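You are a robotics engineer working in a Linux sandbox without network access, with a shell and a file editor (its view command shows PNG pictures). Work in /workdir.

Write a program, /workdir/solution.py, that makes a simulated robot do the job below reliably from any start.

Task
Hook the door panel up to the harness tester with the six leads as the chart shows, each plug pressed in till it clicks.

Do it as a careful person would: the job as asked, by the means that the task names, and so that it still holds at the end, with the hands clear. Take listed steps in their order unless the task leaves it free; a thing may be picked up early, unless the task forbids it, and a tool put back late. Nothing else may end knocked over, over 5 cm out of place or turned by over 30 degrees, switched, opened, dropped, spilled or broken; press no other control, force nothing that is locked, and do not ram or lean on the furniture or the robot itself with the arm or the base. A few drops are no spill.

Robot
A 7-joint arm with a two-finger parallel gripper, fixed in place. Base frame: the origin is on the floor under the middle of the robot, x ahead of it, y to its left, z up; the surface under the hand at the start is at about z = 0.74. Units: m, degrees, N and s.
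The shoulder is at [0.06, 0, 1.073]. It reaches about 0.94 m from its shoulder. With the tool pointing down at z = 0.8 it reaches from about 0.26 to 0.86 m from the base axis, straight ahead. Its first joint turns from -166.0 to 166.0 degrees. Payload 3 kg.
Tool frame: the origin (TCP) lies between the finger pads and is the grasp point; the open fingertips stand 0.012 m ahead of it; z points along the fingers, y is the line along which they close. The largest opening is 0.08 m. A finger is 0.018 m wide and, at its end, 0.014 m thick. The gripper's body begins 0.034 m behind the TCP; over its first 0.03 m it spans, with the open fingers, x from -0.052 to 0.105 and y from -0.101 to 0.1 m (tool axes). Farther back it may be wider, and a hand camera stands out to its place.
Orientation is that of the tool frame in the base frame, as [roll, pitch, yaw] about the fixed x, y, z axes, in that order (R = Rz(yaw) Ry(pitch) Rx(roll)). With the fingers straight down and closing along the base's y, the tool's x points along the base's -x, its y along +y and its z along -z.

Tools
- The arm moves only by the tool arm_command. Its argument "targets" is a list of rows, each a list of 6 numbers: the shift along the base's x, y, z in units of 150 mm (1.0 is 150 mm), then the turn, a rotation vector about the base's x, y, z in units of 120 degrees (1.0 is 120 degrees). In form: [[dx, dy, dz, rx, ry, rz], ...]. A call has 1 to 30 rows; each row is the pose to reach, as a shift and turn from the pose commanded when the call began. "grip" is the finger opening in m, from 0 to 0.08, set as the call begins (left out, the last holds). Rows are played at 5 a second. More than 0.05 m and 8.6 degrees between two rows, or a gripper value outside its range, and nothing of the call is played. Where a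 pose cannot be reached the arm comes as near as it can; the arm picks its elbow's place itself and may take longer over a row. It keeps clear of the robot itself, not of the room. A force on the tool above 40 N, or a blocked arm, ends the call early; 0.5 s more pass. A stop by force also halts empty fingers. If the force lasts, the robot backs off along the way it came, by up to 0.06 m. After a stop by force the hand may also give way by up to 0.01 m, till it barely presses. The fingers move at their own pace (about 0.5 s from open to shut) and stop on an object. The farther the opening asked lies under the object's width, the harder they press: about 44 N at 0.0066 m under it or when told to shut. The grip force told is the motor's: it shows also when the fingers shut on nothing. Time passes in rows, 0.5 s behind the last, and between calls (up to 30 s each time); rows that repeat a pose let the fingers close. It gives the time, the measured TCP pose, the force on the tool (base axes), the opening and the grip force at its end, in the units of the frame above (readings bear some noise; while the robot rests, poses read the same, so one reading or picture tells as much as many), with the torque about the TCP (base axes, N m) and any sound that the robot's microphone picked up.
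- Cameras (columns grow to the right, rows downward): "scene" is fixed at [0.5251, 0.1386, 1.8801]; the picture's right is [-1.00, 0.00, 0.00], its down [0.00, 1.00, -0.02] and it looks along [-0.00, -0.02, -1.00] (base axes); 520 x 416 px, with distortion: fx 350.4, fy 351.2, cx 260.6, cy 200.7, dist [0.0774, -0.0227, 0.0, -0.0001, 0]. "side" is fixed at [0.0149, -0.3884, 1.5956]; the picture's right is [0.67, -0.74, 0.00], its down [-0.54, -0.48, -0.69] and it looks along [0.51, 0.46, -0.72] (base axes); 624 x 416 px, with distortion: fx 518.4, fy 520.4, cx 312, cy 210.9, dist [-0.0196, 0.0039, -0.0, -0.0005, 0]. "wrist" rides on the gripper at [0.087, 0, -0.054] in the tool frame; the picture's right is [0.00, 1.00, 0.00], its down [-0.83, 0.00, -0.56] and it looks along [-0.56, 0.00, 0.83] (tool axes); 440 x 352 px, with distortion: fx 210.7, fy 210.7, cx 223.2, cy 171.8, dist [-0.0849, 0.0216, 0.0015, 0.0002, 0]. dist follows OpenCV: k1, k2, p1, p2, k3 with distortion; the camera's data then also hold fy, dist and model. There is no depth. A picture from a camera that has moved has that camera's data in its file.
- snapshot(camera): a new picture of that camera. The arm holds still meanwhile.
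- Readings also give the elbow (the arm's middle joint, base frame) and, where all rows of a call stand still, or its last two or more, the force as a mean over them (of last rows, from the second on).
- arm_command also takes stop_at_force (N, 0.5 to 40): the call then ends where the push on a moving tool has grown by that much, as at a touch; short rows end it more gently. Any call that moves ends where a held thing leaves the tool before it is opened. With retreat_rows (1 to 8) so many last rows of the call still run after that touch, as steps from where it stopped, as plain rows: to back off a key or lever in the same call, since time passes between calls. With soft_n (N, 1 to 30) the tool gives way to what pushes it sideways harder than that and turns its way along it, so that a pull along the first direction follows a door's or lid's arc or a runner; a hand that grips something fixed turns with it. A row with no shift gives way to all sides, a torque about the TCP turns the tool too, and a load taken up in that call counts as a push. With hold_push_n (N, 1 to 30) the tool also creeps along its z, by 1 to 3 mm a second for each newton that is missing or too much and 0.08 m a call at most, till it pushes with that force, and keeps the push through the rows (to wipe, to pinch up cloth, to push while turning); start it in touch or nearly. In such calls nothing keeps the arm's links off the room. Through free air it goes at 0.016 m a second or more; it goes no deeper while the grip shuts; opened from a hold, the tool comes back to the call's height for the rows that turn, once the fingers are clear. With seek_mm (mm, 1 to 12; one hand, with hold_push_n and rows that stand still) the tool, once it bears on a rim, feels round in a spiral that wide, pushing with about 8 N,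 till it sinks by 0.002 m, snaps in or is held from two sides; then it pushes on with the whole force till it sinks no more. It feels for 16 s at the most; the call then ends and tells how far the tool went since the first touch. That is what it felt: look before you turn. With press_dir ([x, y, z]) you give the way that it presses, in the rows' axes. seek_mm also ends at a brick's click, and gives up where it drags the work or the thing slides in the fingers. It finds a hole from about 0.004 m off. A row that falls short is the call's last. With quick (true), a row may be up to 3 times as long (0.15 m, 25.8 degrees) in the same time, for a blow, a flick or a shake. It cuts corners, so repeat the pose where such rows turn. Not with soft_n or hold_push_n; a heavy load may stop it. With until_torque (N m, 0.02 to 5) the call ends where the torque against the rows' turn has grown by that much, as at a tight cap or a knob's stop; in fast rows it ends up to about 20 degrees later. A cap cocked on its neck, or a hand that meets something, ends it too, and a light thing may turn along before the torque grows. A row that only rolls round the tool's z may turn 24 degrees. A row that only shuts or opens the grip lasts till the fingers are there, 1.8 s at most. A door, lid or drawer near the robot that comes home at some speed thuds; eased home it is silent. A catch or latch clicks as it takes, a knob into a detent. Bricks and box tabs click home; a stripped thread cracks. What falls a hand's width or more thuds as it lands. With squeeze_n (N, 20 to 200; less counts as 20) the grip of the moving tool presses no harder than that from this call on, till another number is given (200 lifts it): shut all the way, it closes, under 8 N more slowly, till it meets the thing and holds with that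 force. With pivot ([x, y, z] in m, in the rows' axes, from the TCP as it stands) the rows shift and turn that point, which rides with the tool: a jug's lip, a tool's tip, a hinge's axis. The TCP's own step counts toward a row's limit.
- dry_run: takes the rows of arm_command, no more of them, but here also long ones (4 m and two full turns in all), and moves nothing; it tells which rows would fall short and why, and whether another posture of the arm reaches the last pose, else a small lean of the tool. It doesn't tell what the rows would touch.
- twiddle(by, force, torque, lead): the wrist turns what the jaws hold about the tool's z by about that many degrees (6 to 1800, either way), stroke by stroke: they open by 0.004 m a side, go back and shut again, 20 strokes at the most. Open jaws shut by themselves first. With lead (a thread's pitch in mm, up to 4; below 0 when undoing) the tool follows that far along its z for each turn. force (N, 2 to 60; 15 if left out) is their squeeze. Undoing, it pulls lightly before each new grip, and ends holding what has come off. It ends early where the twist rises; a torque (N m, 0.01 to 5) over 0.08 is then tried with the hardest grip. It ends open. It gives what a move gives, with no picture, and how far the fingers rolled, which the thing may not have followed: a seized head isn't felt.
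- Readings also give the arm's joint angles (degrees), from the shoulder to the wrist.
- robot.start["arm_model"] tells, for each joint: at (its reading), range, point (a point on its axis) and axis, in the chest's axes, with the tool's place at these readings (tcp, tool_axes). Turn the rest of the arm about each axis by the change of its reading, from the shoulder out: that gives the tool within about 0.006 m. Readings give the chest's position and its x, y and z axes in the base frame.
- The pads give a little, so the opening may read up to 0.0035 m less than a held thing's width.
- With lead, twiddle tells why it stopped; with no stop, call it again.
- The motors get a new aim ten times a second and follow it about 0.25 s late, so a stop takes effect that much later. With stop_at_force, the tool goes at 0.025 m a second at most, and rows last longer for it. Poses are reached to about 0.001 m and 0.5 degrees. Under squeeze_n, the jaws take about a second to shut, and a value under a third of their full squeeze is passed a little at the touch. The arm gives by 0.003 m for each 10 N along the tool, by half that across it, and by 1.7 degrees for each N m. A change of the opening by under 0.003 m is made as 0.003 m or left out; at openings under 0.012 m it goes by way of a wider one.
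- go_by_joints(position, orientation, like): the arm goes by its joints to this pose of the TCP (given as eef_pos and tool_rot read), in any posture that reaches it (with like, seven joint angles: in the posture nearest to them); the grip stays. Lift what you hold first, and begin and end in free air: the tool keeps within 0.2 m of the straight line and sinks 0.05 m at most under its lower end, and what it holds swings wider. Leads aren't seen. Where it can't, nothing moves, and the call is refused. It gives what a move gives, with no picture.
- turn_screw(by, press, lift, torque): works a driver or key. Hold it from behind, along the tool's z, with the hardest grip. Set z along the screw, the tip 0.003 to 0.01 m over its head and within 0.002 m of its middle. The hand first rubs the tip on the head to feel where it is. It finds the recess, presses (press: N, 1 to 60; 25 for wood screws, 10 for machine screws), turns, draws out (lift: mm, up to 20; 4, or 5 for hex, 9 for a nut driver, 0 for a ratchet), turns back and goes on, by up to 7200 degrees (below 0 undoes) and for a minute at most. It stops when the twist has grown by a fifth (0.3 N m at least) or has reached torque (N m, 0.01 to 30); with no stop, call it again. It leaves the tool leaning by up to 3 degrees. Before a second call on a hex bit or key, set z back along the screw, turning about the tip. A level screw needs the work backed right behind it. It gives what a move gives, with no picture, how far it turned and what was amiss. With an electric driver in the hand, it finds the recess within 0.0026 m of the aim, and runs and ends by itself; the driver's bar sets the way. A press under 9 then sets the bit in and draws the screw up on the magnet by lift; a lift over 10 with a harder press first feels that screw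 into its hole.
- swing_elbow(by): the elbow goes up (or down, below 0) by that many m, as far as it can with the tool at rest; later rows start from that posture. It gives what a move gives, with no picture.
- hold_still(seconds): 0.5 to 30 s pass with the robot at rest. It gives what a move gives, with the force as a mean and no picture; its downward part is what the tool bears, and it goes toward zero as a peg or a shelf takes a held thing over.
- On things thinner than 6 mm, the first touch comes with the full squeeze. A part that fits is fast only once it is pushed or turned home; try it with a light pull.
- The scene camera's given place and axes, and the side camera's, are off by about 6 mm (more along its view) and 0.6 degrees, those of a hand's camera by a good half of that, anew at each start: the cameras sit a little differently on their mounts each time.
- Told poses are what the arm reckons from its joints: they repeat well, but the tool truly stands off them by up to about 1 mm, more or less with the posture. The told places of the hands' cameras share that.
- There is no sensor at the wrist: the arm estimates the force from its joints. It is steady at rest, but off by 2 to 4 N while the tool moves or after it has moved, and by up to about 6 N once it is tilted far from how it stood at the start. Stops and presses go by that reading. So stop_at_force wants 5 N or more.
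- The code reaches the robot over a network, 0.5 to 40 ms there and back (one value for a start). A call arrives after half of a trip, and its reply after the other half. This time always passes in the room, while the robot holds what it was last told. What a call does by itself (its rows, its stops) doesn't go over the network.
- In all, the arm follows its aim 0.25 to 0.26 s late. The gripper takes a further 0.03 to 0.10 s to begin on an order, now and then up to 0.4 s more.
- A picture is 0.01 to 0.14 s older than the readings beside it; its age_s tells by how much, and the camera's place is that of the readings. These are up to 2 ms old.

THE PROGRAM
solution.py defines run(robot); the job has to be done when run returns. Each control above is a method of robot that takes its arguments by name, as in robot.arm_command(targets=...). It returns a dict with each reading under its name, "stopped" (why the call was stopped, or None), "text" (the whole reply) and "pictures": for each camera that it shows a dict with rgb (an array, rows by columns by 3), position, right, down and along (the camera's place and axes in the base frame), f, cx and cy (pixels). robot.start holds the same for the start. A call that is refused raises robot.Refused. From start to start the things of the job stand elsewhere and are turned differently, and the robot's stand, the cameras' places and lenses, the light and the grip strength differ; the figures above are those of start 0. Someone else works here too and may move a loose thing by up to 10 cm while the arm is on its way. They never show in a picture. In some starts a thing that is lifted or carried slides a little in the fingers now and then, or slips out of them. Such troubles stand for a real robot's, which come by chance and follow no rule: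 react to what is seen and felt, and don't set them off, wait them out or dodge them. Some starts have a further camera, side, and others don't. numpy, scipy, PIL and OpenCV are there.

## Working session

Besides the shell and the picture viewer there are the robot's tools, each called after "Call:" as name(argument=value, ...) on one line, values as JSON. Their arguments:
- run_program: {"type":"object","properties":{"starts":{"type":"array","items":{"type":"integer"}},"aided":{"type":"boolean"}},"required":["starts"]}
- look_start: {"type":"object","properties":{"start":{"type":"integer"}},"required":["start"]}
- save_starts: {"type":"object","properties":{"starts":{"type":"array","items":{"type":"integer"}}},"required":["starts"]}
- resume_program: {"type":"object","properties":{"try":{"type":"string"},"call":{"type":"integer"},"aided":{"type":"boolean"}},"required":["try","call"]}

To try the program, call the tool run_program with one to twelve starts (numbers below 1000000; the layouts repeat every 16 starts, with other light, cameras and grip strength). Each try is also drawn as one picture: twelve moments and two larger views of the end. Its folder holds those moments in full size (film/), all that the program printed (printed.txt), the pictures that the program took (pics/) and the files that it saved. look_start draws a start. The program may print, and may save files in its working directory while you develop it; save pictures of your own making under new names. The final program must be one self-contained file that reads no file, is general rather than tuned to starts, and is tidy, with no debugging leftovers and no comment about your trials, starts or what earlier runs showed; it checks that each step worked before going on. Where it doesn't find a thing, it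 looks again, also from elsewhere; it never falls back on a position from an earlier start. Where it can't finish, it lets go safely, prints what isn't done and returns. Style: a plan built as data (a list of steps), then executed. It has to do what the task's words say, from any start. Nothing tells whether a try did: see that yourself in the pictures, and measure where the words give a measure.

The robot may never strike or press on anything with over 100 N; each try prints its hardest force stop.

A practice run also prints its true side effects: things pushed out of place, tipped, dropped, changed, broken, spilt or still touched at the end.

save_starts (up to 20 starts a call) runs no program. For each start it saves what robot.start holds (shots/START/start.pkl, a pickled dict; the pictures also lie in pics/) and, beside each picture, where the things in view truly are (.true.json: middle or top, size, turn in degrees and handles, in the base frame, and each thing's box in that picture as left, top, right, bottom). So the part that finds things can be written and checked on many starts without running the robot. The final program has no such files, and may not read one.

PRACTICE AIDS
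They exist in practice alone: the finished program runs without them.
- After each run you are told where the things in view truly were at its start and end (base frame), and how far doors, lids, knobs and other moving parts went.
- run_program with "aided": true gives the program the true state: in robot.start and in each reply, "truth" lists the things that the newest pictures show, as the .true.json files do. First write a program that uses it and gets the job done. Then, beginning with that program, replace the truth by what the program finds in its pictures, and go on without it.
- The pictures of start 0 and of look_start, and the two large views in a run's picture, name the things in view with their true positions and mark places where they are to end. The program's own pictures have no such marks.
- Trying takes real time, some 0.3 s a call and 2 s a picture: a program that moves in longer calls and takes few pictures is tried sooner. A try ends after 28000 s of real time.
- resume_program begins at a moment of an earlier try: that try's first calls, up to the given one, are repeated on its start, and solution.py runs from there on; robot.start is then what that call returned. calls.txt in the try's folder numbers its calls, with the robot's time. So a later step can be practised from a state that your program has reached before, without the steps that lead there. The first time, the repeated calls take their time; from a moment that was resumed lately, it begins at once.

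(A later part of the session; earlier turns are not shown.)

```bash
cd /workdir && cat src/a_base.py src/b_arm.py src/c_boxes.py src/d_chart.py
```

```text
"""Hook the door panel up to the harness tester with six leads, as the chart shows."""
import collections
import itertools

import cv2
import numpy as np
from scipy.optimize import least_squares, linear_sum_assignment, minimize
from scipy.spatial.transform import Rotation

# Sizes of the parts, in m.
TABLE_Z = 0.74
PITCH = 0.056                       # from socket to socket
RING = 0.0145                       # radius of the dark ring round a socket
SOCKET_X = (np.arange(6) - 2.5) * PITCH
BOX_END = 0.178                     # half length of either box
HEIGHT = {"tester": 0.060, "panel": 0.034}
DEPTH = {"tester": (-0.028, 0.086), "panel": (-0.108, 0.026)}   # about the socket row

X, Y, Z = np.eye(3)
DOWN = np.diag([-1.0, 1.0, -1.0])


class Trouble(Exception):
    """A step did not work; the message says what was seen or felt."""


# ---------------------------------------------------------------- geometry

def turn(axis, degrees):
    return Rotation.from_rotvec(np.asarray(axis, float) * degrees, degrees=True).as_matrix()


def frame(position=(0, 0, 0), rotation=np.eye(3)):
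    pose = np.eye(4)
    pose[:3, :3], pose[:3, 3] = rotation, position
    return pose


def nudge(six):
    """The frame of a shift (m) and a rotation vector (rad)."""
    return frame(six[:3], cv2.Rodrigues(np.array(six[3:6], float))[0])


def apply(pose, points):
    return np.asarray(points, float) @ pose[:3, :3].T + pose[:3, 3]


def inverse(pose):
    return frame(-pose[:3, :3].T @ pose[:3, 3], pose[:3, :3].T)


def shifted(pose, by):
    return frame(pose[:3, 3] + by, pose[:3, :3])


def unit(vector):
    return vector / np.linalg.norm(vector)


def heading(vector):
    return np.degrees(np.arctan2(vector[1], vector[0]))


def wrap(degrees, low=-180.0):
    return (degrees - low) % 360.0 + low


def angle_between(a, b):
    return np.degrees(np.arccos(np.clip(unit(a) @ unit(b), -1, 1)))


def hand(position, facing, tilt=0.0):
    """A tool pose whose camera looks toward the heading `facing`; tilt > 0 raises the camera."""
    return frame(position, turn(Z, facing) @ turn(Y, tilt) @ DOWN)


def plane_points(pose, xs, ys):
    """A grid of points in a frame's x-y plane, rows along ys."""
    x, y = np.meshgrid(xs, ys)
    return apply(pose, np.stack([x, y, np.zeros_like(x)], -1))


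def climb(merit, start, spread, rounds, count, keep):
    """The values near start that have the most merit, by sampling ever closer round the best."""
    random = np.random.default_rng(0)
    mean, shape = np.array(start, float), np.diag(np.square(spread))
    best = mean
    for _ in range(rounds):
        values = random.multivariate_normal(mean, shape, count)
        values[:2] = mean, best
        elite = values[np.argsort(-merit(values))[:keep]]
        best, shape = elite[0], 0.3 * shape + 0.7 * (elite - mean).T @ (elite - mean) / keep
        mean = elite.mean(0)
    return best


# ---------------------------------------------------------------- pictures

class Picture:
    """A picture with its camera model; `mount` corrects the camera's told place."""

    def __init__(self, data, mount=np.eye(4)):
        self.rgb = np.asarray(data["rgb"], np.float32)
        self.grey = self.rgb.mean(2)
        axes = Rotation.from_matrix(np.array([data["right"], data["down"], data["along"]]).T)
        self.told = frame(data["position"], axes.as_matrix())
        self.pose = self.told @ mount
        self.focal = np.array([data["f"], data.get("fy", data["f"])])
        self.centre = np.array([data["cx"], data["cy"]])
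        self.dist = np.array(data.get("dist", np.zeros(5)), float)

    def project(self, points, pose=None):
        local = apply(inverse(self.pose if pose is None else pose), points)
        depth = np.maximum(local[..., 2], 1e-3)
        x, y = np.clip(local[..., 0] / depth, -9, 9), np.clip(local[..., 1] / depth, -9, 9)
        k1, k2, p1, p2, k3 = self.dist
        r2 = np.minimum(x * x + y * y, 3.0)
        radial = 1 + r2 * (k1 + r2 * (k2 + r2 * k3))
        u = x * radial + 2 * p1 * x * y + p2 * (r2 + 2 * x * x)
        v = y * radial + 2 * p2 * x * y + p1 * (r2 + 2 * y * y)
        return np.stack([u, v], -1) * self.focal + self.centre

    def rays(self, pixels):
        matrix = np.array([[self.focal[0], 0, self.centre[0]],
                           [0, self.focal[1], self.centre[1]], [0, 0, 1]])
        flat = cv2.undistortPointsIter(np.array(pixels, float).reshape(-1, 1, 2), matrix,
                                       self.dist, None, None, (3, 20, 1e-9)).reshape(-1, 2)
        rays = np.c_[flat, np.ones(len(flat))] @ self.pose[:3, :3].T
        return rays / np.linalg.norm(rays, axis=1, keepdims=True)

    def on_level(self, pixels, z):
        """Where the pixels' rays meet a level plane; rays that miss it end far away."""
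        eye, rays = self.pose[:3, 3], self.rays(pixels)
        return eye + rays * (z - eye[2]) / np.minimum(rays[:, 2:], -1e-3)

    def sample(self, image, points, outside=0.0):
        """An image of this picture's size, read where a 2-D array of points shows."""
        pixels = self.project(points).astype(np.float32)
        return cv2.remap(image, pixels[..., 0], pixels[..., 1], cv2.INTER_LINEAR,
                         borderValue=(outside,) * 3)


# ---------------------------------------------------------------- the two boxes

class Box:
    """A box with six sockets. Its frame: on the top amid the row, x to the right, y away."""

    def __init__(self, name, x, y, z, yaw):
        self.name = name
        self.place = np.array([x, y, z, yaw], float)
        self.face = None                                        # the print on its top

    @property
    def pose(self):
        return frame(self.place[:3], turn(Z, self.place[3]))

    @property
    def sockets(self):
        return apply(self.pose, np.outer(SOCKET_X, X))

    @property
    def away(self):
        return self.place[3] + 90


def ring_pattern(step, blur, reach):
    """How a socket looks from above: a dark ring round a dark hole."""
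    count = int(round(reach / step))
    fine = (np.arange((2 * count + 1) * 5) - (5 * count + 2)) * step / 5
    radius = np.hypot(*np.meshgrid(fine, fine))
    light = 1.0 - (np.abs(radius - RING + 0.0008) < 0.0009) - (radius < 0.0048)
    light = cv2.GaussianBlur(light.astype(np.float32), (0, 0), blur / step * 5)
    return np.ascontiguousarray(light[2::5, 2::5])


def socket_rows(picture, name):
    """Rows of six sockets at the height of the named box, best first, as (score, Box, light)."""
    step, z = 0.002, TABLE_Z + HEIGHT[name]
    xs, ys = np.arange(0.1, 0.9, step), np.arange(-0.7, 0.7, step)
    top = picture.sample(picture.grey, plane_points(frame(Z * z), xs, ys))
    pixel = (picture.pose[2, 3] - z) / picture.focal[0]
    pattern = ring_pattern(step, 0.7 * pixel, 0.018)
    half = len(pattern) // 2
    padded = cv2.copyMakeBorder(top, half, half, half, half, cv2.BORDER_REPLICATE)
    match = cv2.matchTemplate(padded, pattern, cv2.TM_CCOEFF_NORMED)
    mean = cv2.blur(top, (15, 15))
    match[cv2.blur(top * top, (15, 15)) - mean ** 2 < (0.06 * mean) ** 2 + 4] = 0
    peaks = np.argwhere((match == cv2.dilate(match, np.ones((9, 9)))) & (match > 0.4))
    peaks = peaks[np.argsort(-match[tuple(peaks.T)])[:80]]
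    near = cv2.dilate(match, np.ones((3, 3)))
    rows = []
    for a, b in itertools.combinations(peaks, 2):
        if abs(np.linalg.norm(a - b) * step / (5 * PITCH) - 1) < 0.03:
            cells = tuple(np.rint(np.linspace(a, b, 6)).astype(int).T)
            middle = np.array([xs[0], ys[0]]) + (a + b)[::-1] / 2 * step
            yaw = wrap(heading((b - a)[::-1]) - heading(middle), -180) % 180 - 180 + heading(middle)
            score = (near[cells].mean() + near[cells].min()) / 2
            rows.append((score, Box(name, *middle, z, yaw), np.median(mean[cells])))
    return sorted(rows, key=lambda row: -row[0])


# ---------------------------------------------------------------- the arm

class Arm:
    """Moves the tool and keeps the newest readings."""

    def __init__(self, robot):
        self.robot, self.state = robot, robot.start
        self.model = robot.start["arm_model"]
        self.chest = frame(robot.start["chest position"], np.array(robot.start["chest axes"]).T)
        self.correction = np.eye(4)
        self.clicked, self.pops = False, 0                      # plugs heard going home and coming out
        self.told_mount = inverse(self.pose) @ Picture(robot.start["pictures"]["wrist"]).told

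    @property
    def pose(self):
        rotation = Rotation.from_euler("xyz", self.state["tool_rot"], degrees=True)
        return frame(self.state["eef_pos"], rotation.as_matrix())

    @property
    def position(self):
        return self.pose[:3, 3]

    @property
    def opening(self):
        return self.state["opening"]

    @property
    def slipped(self):
        """Whether the last move ended because something slid out of the fingers."""
        return "left the tool" in str(self.state.get("stopped"))

    def snap(self, camera="wrist"):
        data = self.robot.snapshot(camera=camera)["pictures"][camera]
        return Picture(data, self.correction if camera == "wrist" else np.eye(4))

    def viewpoint(self, target, distance, facing, tilt):
        """The tool pose that has the target in the clear part of the hand's picture."""
        camera = hand((0, 0, 0), facing, tilt) @ self.told_mount
        return hand(target - apply(camera, unit(Z - 0.2 * Y) * distance), facing, tilt)

    def forward(self, joints):
        """The tool pose at these joint angles, and its Jacobian."""
        pose, axes, points = self.chest, [], []
        for axis, point, change in zip(self.model["axis"], self.model["point"],
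                                       joints - np.array(self.model["at"])):
            axes.append(pose[:3, :3] @ axis)
            points.append(apply(pose, point))
            spin = cv2.Rodrigues(np.radians(change) * np.array(axis))[0]
            pose = pose @ frame(point - spin @ point, spin)
        pose = pose @ frame(self.model["tcp"], np.array(self.model["tool_axes"]).T)
        return pose, np.vstack([np.cross(axes, pose[:3, 3] - np.array(points)).T, np.transpose(axes)])

    def posture(self, pose):
        """Joint angles for a pose with the elbow up, or None where there are none."""
        azimuth, facing, _ = self.parts(pose)
        joints = np.array([azimuth, 20, 0, 115, 0, 45, azimuth - facing])
        for _ in range(30):
            now, jacobian = self.forward(joints)
            error = np.r_[pose[:3, 3] - now[:3, 3],
                          cv2.Rodrigues(pose[:3, :3] @ now[:3, :3].T)[0].ravel()]
            if np.abs(error).max() < 1e-3:
                low, high = np.array(self.model["range"]).T
                return joints if np.all((joints > low + 4) & (joints < high - 4)) else None
            scaled = jacobian * [1, 1, 0.5, 1, 0.5, 1, 1]
            step = scaled.T @ np.linalg.solve(scaled @ scaled.T + 1e-4 * np.eye(6), error)
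            step = np.degrees(step) * [1, 1, 0.5, 1, 0.5, 1, 1]
            joints = joints + step * min(1.0, 20 / np.abs(step).max())
        return None

    def strain(self, pose):
        """How awkward a pose is for the arm: 0 is easy, infinite is out of reach."""
        joints = self.posture(pose)
        if joints is None:
            return np.inf
        excess = [abs(joints[4]) - 50, abs(joints[6] + 45) - 140, 40 - joints[3], joints[3] - 148, 20 - joints[5]]
        return np.maximum(excess, 0) @ (1, 1, 1, 2.5, 2.5) / 30

    def at_height(self, pose, z):
        """The pose at another height, drawn in where the arm is too short for it."""
        pose = shifted(pose, Z * (z - pose[2, 3]))
        arm = apply(pose, Z * -0.21) - apply(self.chest, self.model["point"][1])
        level = arm * (1, 1, 0)
        return shifted(pose, -unit(level) * max(np.linalg.norm(level) - np.sqrt(0.775 ** 2 - 1.2 * arm[2] ** 2), 0))

    @staticmethod
    def parts(pose):
        """A pose's azimuth, its facing within the wrist's range, and its lean."""
        azimuth = heading(pose[:3, 3])
        upright = Rotation.from_matrix(pose[:3, :3] @ DOWN)
        _, _, z, w = upright.as_quat()
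        facing = wrap(2 * np.degrees(np.arctan2(z, w)), azimuth - 135)
        lean = (Rotation.from_matrix(turn(Z, -facing)) * upright).as_rotvec(degrees=True)
        return azimuth, facing, lean

    def line(self, start, goal, step=0.04):
        """Poses from start to goal that turn the way the wrist can."""
        (_, facing0, lean0), (_, facing1, lean1) = self.parts(start), self.parts(goal)
        swing = np.hypot(facing1 - facing0, np.linalg.norm(lean1 - lean0))
        count = int(max(np.linalg.norm(goal[:3, 3] - start[:3, 3]) / step, swing / 7.5)) + 1
        return [frame(start[:3, 3] + share * (goal[:3, 3] - start[:3, 3]),
                      turn(Z, facing0 + share * (facing1 - facing0))
                      @ turn(lean0 + share * (lean1 - lean0), 1.0) @ DOWN)
                for share in np.arange(1, count + 1) / count]

    def across(self, start, goal, z, step):
        """Poses from above start to above goal at this height, all within reach."""
        first = self.at_height(start, z)
        return [first] + [self.at_height(pose, z) for pose in self.line(first, self.at_height(goal, z), step)]

    def play(self, poses, **options):
        """Run through the poses; returns why the arm stopped early, or None."""
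        while poses:
            start, rows = self.pose, []
            for pose in poses[:30]:
                spin = Rotation.from_matrix(pose[:3, :3] @ start[:3, :3].T).as_rotvec(degrees=True)
                if np.linalg.norm(spin) > 165 and rows:
                    break
                rows.append([*((pose[:3, 3] - start[:3, 3]) / 0.15).tolist(), *(spin / 120).tolist()])
            self.state = self.robot.arm_command(targets=rows, **options)
            self.clicked |= any(word in str(self.state.get("heard")) for word in ("snap", "click"))
            self.pops += str(self.state.get("heard")).count("pop")
            poses = poses[len(rows):]
            if self.state["stopped"]:
                return self.state["stopped"]
            if poses and np.linalg.norm(self.position - start[:3, 3] - np.array(rows[-1][:3]) * 0.15) > 0.006:
                return "fell short"
        return None

    def go(self, *goals, step=0.04, **options):
        poses, start = [], self.pose
        for goal in goals:
            poses += self.line(start, goal, step)
            start = goal
        return self.play(poses, **options)

    def touch(self, *goals, step=0.04, force=10):
        """A slow move that ends at a touch; returns whether it arrived."""
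        self.go(*goals, step=step, stop_at_force=force)
        return np.linalg.norm(self.position - goals[-1][:3, 3]) < 0.004

    def press(self, force, rows=5, **options):
        """Push straight down from where the tool stands."""
        self.play([self.pose] * rows, hold_push_n=force, press_dir=[0, 0, -1], **options)

    def ease(self):
        """Take the load off a tool that presses down or pulls up."""
        push = self.state["contact_force"][2]
        if abs(push) > 5:
            self.play([shifted(self.pose, Z * 0.0003 * push)] * 2)

    @property
    def twisted(self):
        """Whether the shoulder has wandered off its plain posture."""
        return abs(self.state["joint angles"][2]) > 25

    def untwist(self, pose):
        """Take up the plain posture at a pose high in free air."""
        self.state = self.robot.go_by_joints(
            position=pose[:3, 3].tolist(), like=self.posture(pose).tolist(),
            orientation=Rotation.from_matrix(pose[:3, :3]).as_euler("xyz", degrees=True).tolist())


def find_boxes(picture):
    """Both boxes roughly, from one picture that shows all twelve sockets."""
    for score, tester, light in socket_rows(picture, "tester")[:2]:
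        for other, panel, dim in socket_rows(picture, "panel")[:3]:
            x, y, _ = apply(inverse(tester.pose), panel.place[:3])
            if min(score, other) > 0.6 and light > dim and abs(x) < 0.1 and -0.2 < y < -0.05:
                return tester, panel
    return None


def ring_sightings(picture, box):
    """The pixels of the box's sockets that this picture shows clearly, by socket."""
    step, found = 0.0005, {}
    offsets = np.arange(-54, 55) * step
    for index, socket in enumerate(box.sockets):
        place = frame(socket, box.pose[:3, :3])
        patch = picture.sample(picture.grey, plane_points(place, offsets, offsets), np.nan)
        sight = socket - picture.pose[:3, 3]
        if np.isnan(patch[18:-18, 18:-18]).any() or angle_between(sight, -Z) > 55:
            continue
        pattern = ring_pattern(step, 0.7 * np.linalg.norm(sight) / picture.focal[0], 0.017)
        match = cv2.matchTemplate(np.nan_to_num(patch), pattern, cv2.TM_CCOEFF_NORMED)
        _, best, _, (column, row) = cv2.minMaxLoc(match[1:-1, 1:-1])
        if best > 0.65:
            peak = [centre + 1 - (len(match) - 1) / 2 + (c - a) / (2 * (2 * b - a - c) + 1e-9)
                    for centre, (a, b, c) in ((column, match[row + 1, column:column + 3]),
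                                              (row, match[row:row + 3, column + 1]))]
            found[index] = picture.project(apply(place, np.r_[peak, 0] * step))
    return found


def socket_offset(picture, box, index):
    """How far a socket lies from where it is thought to be, by the rings in one picture."""
    rings = ring_sightings(picture, box)
    if not rings:
        return np.zeros(3)
    offsets = picture.on_level(list(rings.values()), box.place[2]) - box.sockets[list(rings)]
    weights = (np.linalg.norm(offsets, axis=1) < 0.003) / (1 + np.abs(np.array(list(rings)) - index)) ** 2
    return weights @ offsets / (weights.sum() + 0.02)


def cable_side(picture, socket):
    """The level direction from a socket to the cables that cross its ring, or None where the ring is whole."""
    angles = np.arange(0, 360, 5)
    ways = np.array([turn(Z, angle)[:, 0] for angle in angles])
    spokes = picture.sample(picture.rgb, socket + ways[:, None] * np.linspace(RING - 0.004, RING + 0.0025, 14)[:, None])
    bright = spokes.max(2)
    ring = bright[:, 3:-3].min(1)
    depth = 1 - ring / (np.minimum(bright[:, :4].max(1), bright[:, -4:].max(1)) + 1)
    tinted = ((bright - spokes.min(2)) / (bright + 15))[:, 5:-5].mean(1) > 0.42
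    crossed = angles[(depth < 0.4 * np.median(depth)) | tinted]
    if not len(crossed):
        return None
    return -ways[np.abs(wrap(angles[:, None] - crossed)).min(1).argmax()]


def adjust(pictures, boxes):
    """Fit the boxes and the hand camera's mounting to all pictures; returns the mounting."""
    spread = np.array([0.004] * 3 + [0.008] * 3)
    values = np.r_[np.zeros(6), boxes[0].place, boxes[1].place]
    for _ in range(3):
        seen = [(picture, which, ring_sightings(picture, box))
                for picture in pictures for which, box in enumerate(boxes)]
        seen = [entry for entry in seen if entry[2]]

        def misfit(v):
            sockets = [Box("", *v[6:10]).sockets, Box("", *v[10:]).sockets]
            errors = [picture.project(sockets[which][list(rings)], picture.told @ nudge(v[:6]))
                      - list(rings.values()) for picture, which, rings in seen]
            return np.r_[np.concatenate(errors).ravel() / 0.5, v[:6] / spread]

        if sum(len(rings) for _, _, rings in seen) < 30:
            raise Trouble("too few sockets showed in the pictures")
        fit = least_squares(misfit, values, loss="soft_l1", x_scale="jac")
        values = fit.x
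        boxes[0].place, boxes[1].place = values[6:10], values[10:]
        for picture in pictures:
            picture.pose = picture.told @ nudge(values[:6])
    if np.median(np.abs(fit.fun)) > 2.0:
        raise Trouble("the pictures disagree on where the sockets are")
    return nudge(values[:6])


def top_print(picture, box, yaw=0.0, margin=0):
    """The print on a box's top, at 2 mm a pixel and evened out for light; NaN where it is not in view."""
    near, far = DEPTH[box.name]
    xs, ys = (low + 0.002 * np.arange(-margin, round((high - low) / 0.002) + margin)
              for low, high in ((0.006 - BOX_END, BOX_END - 0.004), (max(near, -0.05) + 0.006, far - 0.004)))
    grey = picture.sample(picture.grey, plane_points(box.pose @ frame(rotation=turn(Z, yaw)), xs, ys), np.nan)
    seen = np.isfinite(grey).astype(np.float32)
    light = np.log(np.nan_to_num(grey) + 10) * seen
    fine, coarse = (cv2.GaussianBlur(light, (0, 0), blur) / (cv2.GaussianBlur(seen, (0, 0), blur) + 1e-6)
                    for blur in (0.8, 4))
    return np.where(seen, np.clip(fine - coarse, -0.3, 0.3), np.float32(np.nan))


def follow(picture, box):
    """Find a box again by its print if the picture shows that it has been shifted."""
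    def likeness(place):
        seen = top_print(picture, Box(box.name, *place))
        known = np.isfinite(seen)
        return np.corrcoef(seen[known], box.face[known])[0, 1] if known.mean() > 0.4 else 0.0

    def search(yaw):
        match = cv2.matchTemplate(np.nan_to_num(top_print(picture, box, yaw, 60)), box.face, cv2.TM_CCORR_NORMED)
        _, score, _, corner = cv2.minMaxLoc(match)
        return score, box.place + (*turn(Z, box.place[3] + yaw)[:2, :2] @ (np.array(corner) - 60) * 0.002, 0, yaw)

    def refine(place):
        units = np.array([(0.0015, 0, 0, 0), (0, 0.0015, 0, 0), (0, 0, 0, 0.6)])
        fit = minimize(lambda v: -likeness(place + v @ units), np.zeros(3), method="Nelder-Mead",
                       options={"initial_simplex": np.eye(4, 3, -1), "xatol": 0.1, "fatol": 0.001})
        return -fit.fun, place + fit.x @ units

    if np.isnan(top_print(picture, box)).mean() > 0.5 or angle_between(box.place[:3] - picture.pose[:3, 3], -Z) > 50:
        return
    stayed = likeness(box.place)
    fits = [refine(box.place)]
    if stayed < 0.55:
        fits.append(refine(max(map(search, range(-30, 31)), key=lambda fit: fit[0])[1]))
    score, place = max(fits, key=lambda fit: fit[0])
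    if score > max(0.42, stayed + 0.1):
        print(f"the {box.name} has been shifted by {np.linalg.norm((place - box.place)[:2]):.3f} m")
        box.place = place


# ---------------------------------------------------------------- the chart

CHART_SIZE = (0.43, 0.305)
CHART_ROWS = 0.222 - 0.033 * np.arange(6)       # up the sheet from its foot
CHART_BAR = (-0.120, 0.073)                     # across the sheet from its middle
CHART_WORDS = (0.079, 0.208)
HUES = {"red": 0, "orange": 22, "yellow": 48, "green": 128, "blue": 220}


def find_chart(picture, tester):
    """The chart's frame: amid its foot, x to the right, y up the sheet."""
    step = 0.003
    xs, ys = np.arange(-0.21, 0.21, step), np.arange(0.015, 0.3, step)
    bars = (np.abs(ys[:, None] - CHART_ROWS).min(1) < 0.011)[:, None]
    pattern = 0.8 * (bars & (xs > CHART_BAR[0]) & (xs < CHART_BAR[1])) + 0.7 * (ys > 0.266)[:, None]
    pattern = cv2.GaussianBlur(pattern.astype(np.float32), (0, 0), 0.8)
    vivid = np.ptp(picture.rgb, axis=2) / (picture.rgb.max(2) + 30)

    def pose(x, y, yaw, lean):
        return tester.pose @ frame((x, y, -HEIGHT["tester"]), turn(Z, yaw) @ turn(X, 90 - lean))

    def match(place, across):
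        sheet = picture.sample(vivid, plane_points(pose(*place), across, ys))
        return cv2.matchTemplate(sheet, pattern, cv2.TM_CCOEFF_NORMED)[0]

    wide, guesses = np.arange(-0.45, 0.45, step), []
    for y, yaw in itertools.product(np.arange(0.1, 0.32, 0.008), range(-24, 25, 4)):
        scores = match((0, y, yaw, 30), wide)
        slide = wide[scores.argmax()] - xs[0]
        guesses.append((scores.max(), *(turn(Z, yaw)[:2, 0] * slide + [0, y]), yaw, 30))
    start = np.array(max(guesses)[1:])
    simplex = start + np.vstack([np.zeros(4), np.diag([0.004, 0.004, 2, 2])])
    fit = minimize(lambda place: -match(place, xs)[0], start, method="Nelder-Mead",
                   options={"initial_simplex": simplex, "xatol": 0.01, "fatol": 1e-4})
    if -fit.fun < 0.55:
        raise Trouble("the chart does not show")
    return pose(*fit.x)


def word_shape(picture, pose, xs, ys):
    """The print within a patch, cut to its outline and scaled to a standard size."""
    patch = picture.sample(picture.grey, plane_points(pose, xs, ys))
    ink = np.clip(1 - patch / np.percentile(patch, 90), 0, 1)
    dark = ink > 0.45 * np.percentile(ink, 97)
    middle, busy = len(ys) // 2, np.r_[False, dark.mean(1) > 0.12, False]
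    top = middle - np.argmin(busy[middle + 1::-1]) + 1
    bottom = middle + np.argmin(busy[middle + 1:])
    columns = np.flatnonzero(dark[top:bottom].mean(0) > 0.1) if bottom - top > 3 else []
    if len(columns) < 4:
        raise Trouble("a word could not be made out")
    shape = cv2.resize(ink[top:bottom, columns[0]:columns[-1] + 1], (96, 16),
                       interpolation=cv2.INTER_AREA)
    shape = cv2.GaussianBlur(shape, (0, 0), 1.0)
    return unit((shape - shape.mean()).ravel())


def pair_up(likeness, what):
    """The best one-to-one pairing, if every swap of two pairs is clearly worse."""
    _, pairs = linear_sum_assignment(-likeness)
    table = likeness[:, pairs]
    loss = np.add.outer(np.diag(table), np.diag(table)) - table - table.T + np.eye(len(pairs))
    if loss.min() < 0.15:
        raise Trouble(f"the chart's {what} are not clear")
    return pairs


def read_chart(sheet, chart, labels, panel):
    """The chart's rows as (lead colour, tester socket, panel socket), sockets from the left."""
    bars = [sheet.sample(sheet.rgb, plane_points(chart, CHART_BAR[0] + np.arange(0.008, 0.03, 0.002),
                                                 y + np.arange(-0.005, 0.005, 0.002)))
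            for y in CHART_ROWS]
    hue, vivid, _ = cv2.cvtColor(np.median(bars, axis=(1, 2))[None] / 255, cv2.COLOR_RGB2HSV)[0].T
    likeness = [vivid * (1 - np.minimum(np.abs(wrap(hue - h)), 60) / 60) for h in HUES.values()]
    colours = pair_up(np.array(likeness + [1 - vivid]).T, "colours")
    words = [word_shape(sheet, chart, np.arange(*CHART_WORDS, 0.0007),
                        y + np.arange(-0.0161, 0.0162, 0.0007)) for y in CHART_ROWS]
    names = [word_shape(labels, panel.pose, x + np.arange(-0.025, 0.0251, 0.0003),
                        np.arange(-0.041, -0.0269, 0.0003)) for x in SOCKET_X]
    sockets = pair_up(np.array(words) @ np.array(names).T, "words")
    return [([*HUES, "white"][colour], row, int(socket))
            for row, (colour, socket) in enumerate(zip(colours, sockets))]
```

```bash
cd /workdir && cat src/e_plugs.py src/e_z_hold.py src/f_bench.py
```

```text
# ---------------------------------------------------------------- finding plugs

# A plug's frame: amid its body, z toward the nose, y across the wide side.
THICK, WIDE, LONG = 0.015, 0.018, 0.028
TIP = 0.0245                        # from the body's middle to the end of the nose
NOSE = 0.011
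SLEEVE = (0.0038, 0.0022, -0.022)   # its radius at the body and at its end, and where it ends
CHROMA = {"red": (0.75, 0.135, 0.115), "orange": (0.635, 0.285, 0.08), "yellow": (0.52, 0.42, 0.06),
          "green": (0.16, 0.59, 0.25), "blue": (0.11, 0.27, 0.62)}
DULL = np.array([0.37, 0.33, 0.30], np.float32)
FACES = np.array([[0, 1, 3, 2], [4, 6, 7, 5], [0, 4, 5, 1], [2, 3, 7, 6], [0, 2, 6, 4], [1, 5, 7, 3]])
EDGES = np.array([(a, b) for a, b in itertools.combinations(range(8), 2) if a ^ b in (1, 2, 4)])
ROUND_FACE = np.array([[sum(((a, b) == pair) - ((b, a) == pair) for pair in zip(face, face[1:] + face))
                        for a, b in EDGES.tolist()] for face in FACES.tolist()], float)


def block(low, high):
    """The eight corners of an upright block."""
    return np.array(list(itertools.product(*zip(low, high))), float)


def taper(z0, half0, z1, half1):
    corners = block((-1, -1, z0), (1, 1, z1))
    corners[0::2, :2] *= half0
    corners[1::2, :2] *= half1
    return corners


PLUG_PARTS = np.array([taper(-0.0135, (0.0073, 0.0088), 0.0135, (0.0073, 0.0088)),     # body
                       taper(0.0135, (0.0035, 0.005), TIP, (0.0035, 0.005)),           # nose
                       taper(-0.022, 0.0024, -0.0135, 0.0034),                         # sleeve
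                       taper(-0.032, 0.0018, -0.023, 0.0018)])                         # cable


class View:
    """A hand-camera picture sorted into the leads' colours and black."""

    def __init__(self, picture, balance):
        self.picture = picture
        rgb = cv2.GaussianBlur(picture.rgb, (0, 0), 0.6) * balance
        light = rgb.sum(2, keepdims=True)
        tint = (rgb + 30 * DULL) / (light + 30) - DULL
        tones = np.array(list(CHROMA.values()), np.float32) - DULL
        lengths = np.linalg.norm(tones, axis=1)
        along = tint @ (tones / lengths[:, None]).T
        amount = np.clip((along / lengths - 0.5) * 4 + 0.5, 0, 1) * (along == along.max(2, keepdims=True))
        self.colour = dict(zip(CHROMA, np.moveaxis(amount, 2, 0)))
        brown = (np.abs(tint - (0.03, 0.0, -0.03)).max(2) < 0.025) & (light[..., 0] > 90)
        table = np.median(light[brown]) if brown.mean() > 0.05 else np.median(light) * 0.6
        neutral = np.clip((0.055 - np.abs(tint + DULL - 1 / 3).max(2)) / 0.02, 0, 1)
        self.colour["white"] = np.clip((rgb[..., 2] / table - 0.38) / 0.14, 0, 1) * neutral
        self.dark = np.clip((0.52 - light[..., 0] / table) / 0.2, 0, 1) * (1 - amount.max(2))
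        self.bare = (np.abs(tint - (0.03, 0.0, -0.03)).max(2) < 0.04) & (self.dark < 0.2)
        self.open = np.ones(light.shape[:2], np.float32)
        self.telling = {name: self.open.copy() for name in self.colour}

    def blank(self, corners, masks):
        """Clear the masks where a convex thing with these corners shows."""
        share = np.linspace(0, 1, 9)[:, None, None]
        points = (corners[EDGES[:, 0]] * share + corners[EDGES[:, 1]] * (1 - share)).reshape(-1, 3)
        points = points[apply(inverse(self.picture.pose), points)[:, 2] > 0.01]
        if len(points) > 2:
            outline = cv2.convexHull(np.rint(self.picture.project(points)).astype(np.int32))
            for mask in masks:
                cv2.fillConvexPoly(mask, outline, 0.0)

    def own(self, colour):
        return self.colour[colour] * self.telling[colour] * self.open

    def clutter(self):
        return np.max([self.own(colour) for colour in self.colour], 0)

    def evidence(self, colour):
        """For each part of a plug, what every pixel says for it, summed along the rows."""
        own, dark, telling = self.own(colour), self.dark, self.telling[colour]
        other = np.clip(1 - own - dark, 0, 1)
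        black = dark - other - 0.2 * own
        votes = [own - other * telling - 0.2 * dark, black, black, own - 0.3 * other * telling]
        return [np.cumsum(np.pad(v * self.open, 1), 1, dtype=np.float32) for v in votes]

    def filled(self, colour, points, size):
        """How far a patch of this size round each point has the colour, from 0 to 1."""
        distance = np.linalg.norm(points - self.picture.pose[:3, 3], axis=-1).mean()
        width = int(size * self.picture.focal[0] / distance) // 2 * 2 + 1
        return self.picture.sample(cv2.blur(self.own(colour), (width, width)), points)


class PlugFit:
    """Scores plug poses by how well their outlines enclose the right pixels."""

    def __init__(self, views, colour):
        self.views = [(view.picture, view.evidence(colour)) for view in views]

    def scores(self, positions, rotations):
        """About 1 for a plug that is there, by pose and view."""
        corners = np.einsum("nij,pcj->npci", rotations, PLUG_PARTS) + positions[:, None, None]
        share = ((np.arange(5) + 0.5) / 5)[:, None].astype(np.float32)
        scores = []
        for picture, sums in self.views:
            pixels = picture.project(corners).astype(np.float32)
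            a = pixels[:, :, FACES[:, 2]] - pixels[:, :, FACES[:, 0]]
            b = pixels[:, :, FACES[:, 3]] - pixels[:, :, FACES[:, 1]]
            outline = (a[..., 0] * b[..., 1] > a[..., 1] * b[..., 0]) @ ROUND_FACE
            first, span = pixels[:, :, EDGES[:, 0]], pixels[:, :, EDGES[:, 1]] - pixels[:, :, EDGES[:, 0]]
            spots = (first[..., None, :] + span[..., None, :] * share).reshape(len(pixels), 4, -1, 2)
            read = np.stack([cv2.remap(sums[part], spots[:, part, :, 0] + 0.5, spots[:, part, :, 1] + 1,
                                       cv2.INTER_LINEAR, borderMode=cv2.BORDER_REPLICATE)
                             for part in range(4)], 1).reshape(len(pixels), 4, 12, -1).mean(-1)
            depth = apply(inverse(picture.pose), positions.mean(0))[2]
            scores.append((read * outline * span[..., 1]).sum((1, 2))
                          / (0.027 * picture.focal[0] / depth) ** 2)
        return np.array(scores).T

    def climb(self, poses_of, start, spread, cost=None, rounds=10, count=120):
        """The best (score, pose) near start, where poses_of maps values to poses."""
        def merit(values):
            poses = poses_of(values)
            return self.scores(*poses).mean(1) - (cost(*poses) if cost else 0)

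        best = climb(merit, start, spread, rounds, count, count // 8)[None]
        return merit(best)[0], frame(*(part[0] for part in poses_of(best)))

    def lying(self, centre, floor):
        """The best (score, pose) of a plug that lies flat near this centre."""
        fits = []
        for roll, half in ((0, THICK / 2), (90, WIDE / 2)):
            def poses_of(v):
                spin = Rotation.from_rotvec(np.outer(v[:, 2], Z), degrees=True).as_matrix()
                return (np.c_[v[:, :2], np.full(len(v), floor + half)],
                        spin @ turn(Y, 90) @ turn(Z, roll))
            trials = np.array([(*centre[:2], yaw) for yaw in range(0, 360, 10)])
            yaw = trials[self.scores(*poses_of(trials)).mean(1).argmax(), 2]
            fits += [self.climb(poses_of, (*centre[:2], yaw + flip), (0.002, 0.002, 8), rounds=7, count=64)
                     for flip in (0, 180)]
        return max(fits, key=lambda fit: fit[0])

    def free(self, centre):
        """The best (score, pose) of a plug near this centre, however it is turned."""
        trials = Rotation.random(600, random_state=0).as_matrix()
        order = np.argsort(-self.scores(np.tile(centre, (600, 1)), trials).mean(1))
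        seeds = []
        for rotation in trials[order]:
            if len(seeds) < 3 and all(rotation[:, 2] @ seed[:, 2] < 0.6 for seed in seeds):
                seeds.append(rotation)

        def under_table(positions, rotations):
            lowest = (rotations[:, 2] @ PLUG_PARTS[:2].reshape(-1, 3).T).min(1) + positions[:, 2]
            return 40 * np.maximum(TABLE_Z - 0.001 - lowest, 0)

        fits = [self.climb(lambda v: (v[:, :3], seed @ Rotation.from_rotvec(v[:, 3:], degrees=True).as_matrix()),
                           (*centre, 0, 0, 0), (0.002,) * 3 + (12, 12, 25), under_table)
                for seed in seeds + [seeds[0] @ turn(Y, 180)]]
        return max(fits, key=lambda fit: fit[0])

    def best(self, centre):
        """A flat pose where it explains the pictures nearly as well as any, else the free one."""
        free = self.free(centre)
        if free[1][2, 3] < TABLE_Z + 0.018:
            flat = self.lying(free[1][:3, 3], TABLE_Z)
            if flat[0] > free[0] - 0.05:
                return flat
        return free

    def score(self, pose):
        return self.scores(pose[None, :3, 3], pose[None, :3, :3]).mean()

    def near(self, pose):
        """The best (score, pose) by a small level shift and turn."""
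        def poses_of(v):
            spin = Rotation.from_rotvec(np.outer(v[:, 2], Z), degrees=True).as_matrix()
            return pose[:3, 3] + np.c_[v[:, :2], np.zeros(len(v))], spin @ pose[:3, :3]

        return self.climb(poses_of, (0, 0, 0), (0.002, 0.002, 4), rounds=7, count=80)


def find_plugs(views, colour, around, reach):
    """The plugs of this colour that all the views show near a point, as (score, pose)."""
    offsets = np.arange(-reach, reach, 0.003)
    layers = np.array([plane_points(frame((*around[:2], TABLE_Z + z)), offsets, offsets)
                       for z in np.r_[np.arange(0.008, 0.05, 0.005), np.arange(0.055, 0.14, 0.008)]])
    filled = np.array([np.min([view.filled(colour, layer, 0.013) for view in views], 0)
                       for layer in layers])
    points, fit, plugs = layers[filled > 0.6], PlugFit(views, colour), []
    merit = filled[filled > 0.6] - 3 * (points[:, 2] - TABLE_Z)
    while len(points) and len(plugs) < 4:
        seed = points[merit.argmax()]
        plugs.append(fit.best(points[np.linalg.norm(points - seed, axis=1) < 0.012].mean(0)))
        apart = [np.linalg.norm(np.cross(points - centre, unit(centre - view.picture.pose[:3, 3])), axis=1)
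                 for view in views for centre in (seed, plugs[-1][1][:3, 3])]
        keep = np.min(apart, 0) > 0.017
        points, merit = points[keep], merit[keep]
    return sorted((plug for plug in plugs if plug[0] > 0.45), key=lambda plug: -plug[0])


def is_empty(views, colour, socket):
    """Whether all views show a socket's hole, or none shows the plug's colour above it."""
    def read(view, mask, size, point):
        return view.picture.sample(cv2.blur(mask, (size, size)), point[None, None]).item()

    hole = min(read(view, view.dark, 3, socket) for view in views)
    plug = max(read(view, view.colour[colour], 7, socket + Z * LONG / 2) for view in views)
    return hole > 0.45 or (plug < 0.15 and colour != "white")


def cable_runs(views, colour, around, reach):
    """Places where the views show a single cable of this colour, as low as they allow, as (point, heading)."""
    offsets, points = np.arange(-reach, reach, 0.002), np.zeros((0, 3))
    masks = [cv2.dilate(view.own(colour), np.ones((3, 3))) for view in views]
    for z in np.arange(0.002, 0.16, 0.004):
        layer = plane_points(frame((*around[:2], TABLE_Z + z)), offsets, offsets)
        found = layer[np.min([view.picture.sample(mask, layer) for view, mask in zip(views, masks)], 0) > 0.5]
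        for pixel in np.rint(views[0].picture.project(found)).astype(int).tolist():
            cv2.circle(masks[0], pixel, 2, 0.0, -1)
        points = np.vstack([points, found])
    runs = []
    for index in np.unique(np.floor(points / 0.012), axis=0, return_index=True)[1]:
        near = points[np.linalg.norm((points - points[index]) * (1, 1, 0.5), axis=1) < 0.012]
        if len(near) > 12:
            (across, along), axes = np.linalg.eigh(np.cov(near[:, :2].T))
            if across < 0.003 ** 2 and along > 3 * across:
                runs.append((near.mean(0), heading(axes[:, 1])))
    return runs


# ---------------------------------------------------------------- the plug in the fingers

CHAMFER = 0.0016                    # of the body's edges


class Hold:
    """How a plug sits between the fingers: its middle, its angle toward the camera, the side held.
    `side` is 1 where the cable leaves away from the camera, else -1."""

    def __init__(self, middle, angle, wide, side=1):
        self.middle, self.angle, self.wide = np.array(middle, float), angle, wide
        self.side = np.sign(angle) if abs(angle) > 15 else side

    @property
    def pose(self):
        return frame(self.middle, turn(Y, self.angle) @ turn(Z, 0 if self.wide else 90))

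    @property
    def tip(self):
        return apply(self.pose, Z * TIP)

    @property
    def width(self):
        return WIDE if self.wide else THICK

    @property
    def overlap(self):
        """How much of the plug's side lies on a pad, in square millimetres."""
        pad = plane_points(frame(rotation=turn(X, 90)), np.arange(-0.0085, 0.009, 0.001), np.arange(-0.0085, 0.012, 0.001))
        x, _, z = np.abs(apply(inverse(frame(self.middle, turn(Y, self.angle))), pad)).T
        return np.sum((x < (THICK + WIDE - self.width) / 2 - 0.001) & (z < LONG / 2 - 0.001))


def steps(image):
    """How much an image rises downward and rightward, as a share of its level there."""
    image = cv2.GaussianBlur(np.maximum(image, 0), (0, 0), 0.7)
    level = cv2.dilate(image, np.ones((7, 7))) + 6
    return [cv2.Sobel(image, -1, dx, 1 - dx, ksize=3) / level / 4 for dx in (0, 1)]


def edge_matcher(picture, tool, colour, balance, wide):
    """A function that tells how well each edge of a plug shows, for rows of (middle, angle) in the tool's frame."""
    rgb = picture.rgb * np.float32(balance)
    tone = np.float32(CHROMA[colour]) - 1 / 3 if colour in CHROMA else np.full(3, 1 / 3, np.float32)
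    (down, right), (lighter, _) = steps(rgb @ (tone / np.abs(tone).sum())), steps(rgb.mean(2))
    front, side, nose = (THICK / 2, WIDE / 2, 0.0035) if wide else (WIDE / 2, THICK / 2, 0.005)
    body = np.array([(x * (front - CHAMFER * cut), z * (LONG / 2 - CHAMFER * (1 - cut)))
                     for x in (1, -1) for z in (1, -1) for cut in (0, 1)])
    middle, flanks = (-0.0008, 0.0008), (0.0018 - side, side - 0.0018)

    def matches(values):
        spin = Rotation.from_rotvec(np.outer(values[:, 3], Y), degrees=True).as_matrix()

        def pixels(section, ys):
            points = np.array([(x, y, z) for y in ys for x, z in section])
            spots = picture.project(apply(tool, points @ spin.transpose(0, 2, 1) + values[:, None, :3]))
            return spots.reshape(len(values), len(ys), len(section), 2).astype(np.float32)

        def edge(section, ys, choose):
            spots = pixels(section, ys)
            return np.take_along_axis(spots, choose(spots[..., 1:], 2)[:, :, None], 2)[:, :, 0]

        def read(image, spots):
            return cv2.remap(image, spots[..., 0], spots[..., 1], cv2.INTER_CUBIC).mean(1)

        def unless_hidden(match, upper, lower):
            return 0.15 + (match - 0.15) * np.clip((lower - upper)[:, 0, 1] / 3, 0, 1)

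        tip = edge([(nose, TIP), (-nose, TIP)], (-0.002, 0, 0.002), np.argmin)
        brow = edge([*body[:2], (nose, LONG / 2)], middle, np.argmin)
        collar = edge([*body[2:4], (SLEEVE[0], -LONG / 2)], middle, np.argmax)
        cuff = edge([SLEEVE[1:]], middle, np.argmax)
        sides = pixels([(front - 0.001, z) for z in np.linspace(-0.01, 0.01, 5)], (-side, side))
        return np.array([unless_hidden(-read(lighter, tip), tip[:, 1:], brow[:, :1]), read(down, brow),
                         read(down, edge(body, flanks, np.argmin)), -read(down, edge(body, flanks, np.argmax)),
                         -read(down, collar), unless_hidden(read(down, cuff), collar, cuff),
                         read(right, sides[:, 0]), -read(right, sides[:, 1])])

    return matches


def fit_hold(picture, tool, colour, balance, guess):
    """The hold whose edges best match the picture, as (match, Hold); a good match is over 0.25."""
    matches, expected = edge_matcher(picture, tool, colour, balance, guess.wide), np.r_[guess.middle, guess.angle]

    def merit(values):
        surprise = (((values - expected) / (0.003, 0.0005, 0.003, 8)) ** 2).sum(1)
        return matches(values).sum(0) - 0.12 * np.log1p(surprise / 3)

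    fits = np.array([climb(merit, expected, (0.0025, 0.0004, 0.0025, 7), 8, 1200, 40)]
                    + [climb(merit, (0, 0, 0.012, angle), (0.005, 0.0004, 0.005, 15), 9, 1200, 30)
                       for angle in (-60, -20, 15, 50, 85)])
    best = fits[merit(fits).argmax()]
    return matches(best[None]).mean(), Hold(best[:3], best[3], guess.wide, guess.side)


def fit_rise(picture, seat, colour, balance, wide):
    """How far a plug stands above its seat, a frame amid the plug when it is home, as (match, rise)."""
    matches = edge_matcher(picture, seat, colour, balance, wide)

    def merit(values):
        return matches(values)[1:].sum(0) - 0.1 * ((values / (0.0004, 0.0008, 0.02, 2)) ** 2).sum(1)

    best = climb(merit, (0, 0, -0.002, 0), (0.0005, 0.0008, 0.003, 2), 6, 800, 30)
    return matches(best[None])[1:].mean(), -best[2]


# ---------------------------------------------------------------- room for the hand

def skin(low, high, step):
    """Points on the surface of a block."""
    axes = [np.linspace(a, b, int(abs(b - a) / step) + 2) for a, b in zip(low, high)]
    points = np.array(list(itertools.product(*axes)))
    return points[(np.isclose(points, low) | np.isclose(points, high)).any(1)]


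HAND_BODY = np.vstack([skin((-0.023, -0.101, -0.046), (0.023, 0.101, -0.034), 0.012),     # palm
                       skin((-0.033, -0.103, -0.100), (0.033, 0.103, -0.046), 0.018),
                       skin((-0.054, -0.025, -0.100), (-0.033, 0.025, -0.044), 0.012),    # its back
                       skin((0.060, -0.030, -0.100), (0.106, 0.030, -0.056), 0.012),      # camera
                       skin((-0.05, -0.05, -0.28), (0.05, 0.05, -0.10), 0.03)])           # wrist
FINGER = np.vstack([skin((-0.009, 0, -0.009), (0.009, 0.014, 0.012), 0.007),
                    skin((-0.0105, 0.002, -0.034), (0.0105, 0.025, -0.016), 0.012)])
CABLE = 0.345                       # from plug to plug
TAIL_REACH = 0.245                  # how far from its socket a lead's other plug can lie
TABLE = (-0.55, -0.2), (0.55, 0.4)  # the part of the table that is worked on, about the panel's sockets


def finger_points(opening):
    return np.vstack([FINGER + Y * opening / 2, (FINGER + Y * opening / 2) * (1, -1, 1)])


class Bench:
    """What stands on the table, and which sockets hold a plug."""

    def __init__(self, tester, panel, chart):
        self.tester, self.panel, self.chart = tester, panel, chart
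        self.seated = {}                                        # (box, socket) -> colour
        yaw = panel.place[3] + wrap(tester.place[3] - panel.place[3]) / 2
        self.top = frame((*panel.place[:2], TABLE_Z), turn(Z, yaw))
        self.spots = plane_points(self.top, *(np.arange(low, high, 0.004) for low, high in zip(*TABLE)))
        self.litter = {}                                        # colour -> the spots its lead covers

    @property
    def boxes(self):
        return self.tester, self.panel

    @property
    def middle(self):
        return (self.tester.place[:3] + self.panel.place[:3]) / 2

    @staticmethod
    def bounds(box):
        near, far = DEPTH[box.name]
        return np.array((-BOX_END, near, -HEIGHT[box.name])), np.array((BOX_END, far, 0))

    def sockets_of(self, colour):
        return [(box, index) for (box, index), other in self.seated.items() if other == colour]

    def anchor(self, colour):
        """Where the lead leaves its plugged end, if it has one."""
        return next((box.sockets[index] + Z * 0.035 for box, index in self.sockets_of(colour)), None)

    def outward(self, point):
        """The direction from the boxes to the end of the table that this point is nearer to."""
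        return self.top[:3, 0] * np.copysign(1, apply(inverse(self.top), point)[0])

    def floor(self, point):
        """The height of what lies under a point."""
        for box in self.boxes:
            (low, high), local = self.bounds(box), apply(inverse(box.pose), point)
            if np.all((low < local)[:2] & (local < high)[:2]):
                return box.place[2]
        return TABLE_Z

    def solids(self):
        """Everything rigid, and whatever may stand beyond the table's ends, as (frame, low corner, high corner)."""
        width, height = CHART_SIZE
        foot = frame(self.chart[:3, 3], turn(Z, heading(self.chart[:3, 0])))
        solids = [(box.pose, *self.bounds(box)) for box in self.boxes]
        solids += [(self.panel.pose, (-0.17, -0.103, 0), (0.16, -0.058, 0.021)),
                   (self.chart, (-width / 2 - 0.005, 0, -0.03), (width / 2 + 0.005, height + 0.005, 0.008)),
                   (foot, (-width / 2 - 0.005, 0, 0), (width / 2 + 0.005, 0.18, 0.006)),
                   (self.top, (TABLE[1][0], -1, -1), (1, 1, 1)), (self.top, (-1, -1, -1), (TABLE[0][0], 1, 1))]
        return solids + [(box.pose, (SOCKET_X[i] - x, -y, 0), (SOCKET_X[i] + x, y, top)) for box, i in self.seated
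                         for x, y, top in ((WIDE / 2, THICK / 2, LONG), (SLEEVE[1], SLEEVE[1], LONG / 2 - SLEEVE[2]))]

    def clearance(self, points):
        """How far the points stay from the things on the table."""
        gaps = []
        for pose, low, high in self.solids():
            local = apply(inverse(pose), points)
            gaps.append(np.maximum(low - local, local - high).max(-1).min())
        return min(gaps)

    def room(self, pose, opening):
        """How far the hand stays from those things and, but for its fingers, from a lying plug."""
        body, fingers = apply(pose, HAND_BODY), apply(pose, finger_points(opening))
        return min(self.clearance(np.vstack([body, fingers])), body[:, 2].min() - TABLE_Z - 0.012)

    def is_free(self, pose, margin):
        """Whether the open hand is clear of all things and does not reach down between the plugged leads."""
        x, y, z = apply(inverse(self.top) @ pose, finger_points(0.08)).T
        among_cables = self.seated and np.any((np.abs(x) < BOX_END + 0.02) & (np.abs(y - 0.05) < 0.15) & (z < 0.2))
        return not among_cables and self.room(pose, 0.08) > margin

    def note_litter(self, views):
        """Update where the leads lie on the table."""
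        spots = self.spots + Z * 0.005
        seen = np.min([view.picture.sample(view.open, spots) for view in views], 0) > 0.9
        for colour in views[0].colour:
            covered = np.min([view.picture.sample(cv2.dilate(view.own(colour), np.ones((3, 3))), spots)
                              for view in views], 0)
            self.litter[colour] = np.where(seen, covered, self.litter.get(colour, 0))

    def clear_place(self, places, ignored):
        """The best of some (cost, place on the table) by how near other leads lie, as (cost, place)."""
        litter = sum(spots for colour, spots in self.litter.items() if colour not in ignored) + 0 * self.spots[..., 0]
        return min(((cost + 0.02 * np.sum(litter * np.exp(-np.sum((self.spots - place) ** 2, -1) / 0.035 ** 2))
                     + 20 * max(np.linalg.norm(place[:2]) - 0.74, 0.42 - np.linalg.norm(place[:2]), 0)
                     + 20 * max(0.08 - self.clearance(place[None] + Z * 0.003), 0), place)
                    for cost, place in places), key=lambda option: option[0])

    def tail_place(self, box, index, ignored, shunned=None):
        """Where the loose end of a lead that is in this socket can rest, as (cost, place)."""
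        socket, places = np.r_[box.sockets[index][:2], TABLE_Z], []
        for angle, short in itertools.product(range(-36, 37, 4), (0, 0.025, 0.05)):
            place = socket + turn(Z, angle) @ self.outward(socket) * (TAIL_REACH - short)
            y = apply(inverse(self.top), place)[1]
            if y > -0.09 and (shunned is None or np.linalg.norm(place - shunned) > 0.04):
                places.append((abs(angle) / 90 + max(y - 0.08, 0) * 10 + short * 5, place))
        return self.clear_place(places, ignored)

    def lead_place(self, near, ignored, shunned):
        """Where the held plug of a free lead can be laid, as (cost, place)."""
        places = [apply(self.top, (x, y, 0)) for x in (-0.34, -0.28, 0.28, 0.34) for y in np.arange(-0.04, 0.17, 0.03)]
        return self.clear_place([(2 * np.linalg.norm(place - near), place) for place in places
                                 if np.linalg.norm(place - shunned) > 0.04], ignored)

    def mask(self, view):
        """Tell a view where fixed things, or things off the table, may show in a lead's colour."""
        rows, columns = view.open.shape
        pixels = np.stack(np.meshgrid(np.arange(1.5, columns, 4), np.arange(1.5, rows, 4)), -1)
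        local = apply(inverse(self.top), view.picture.on_level(pixels, TABLE_Z))[:, :2]
        on_table = np.all((local > TABLE[0]) & (local < TABLE[1]), 1).reshape(pixels.shape[:2])
        for telling in view.telling.values():
            telling *= cv2.resize(on_table.astype(np.float32), (columns, rows))
        width, height = CHART_SIZE
        view.blank(apply(self.chart, block((-width / 2 - 0.005, -0.003, -0.02), (width / 2 + 0.005, height + 0.01, 0))),
                   view.telling.values())
        view.blank(apply(self.tester.pose, block((-0.17, 0.048, 0), (0.02, 0.086, 0))), [view.telling["blue"]])
        view.blank(apply(self.panel.pose, block((0.06, -0.10, 0), (0.105, -0.06, 0.018))),
                   [view.telling["orange"], view.telling["yellow"]])
        for box in self.boxes:
            low, high = self.bounds(box)
            view.blank(apply(box.pose, block(low - 0.002, high + 0.002)), [view.telling["white"]])
```

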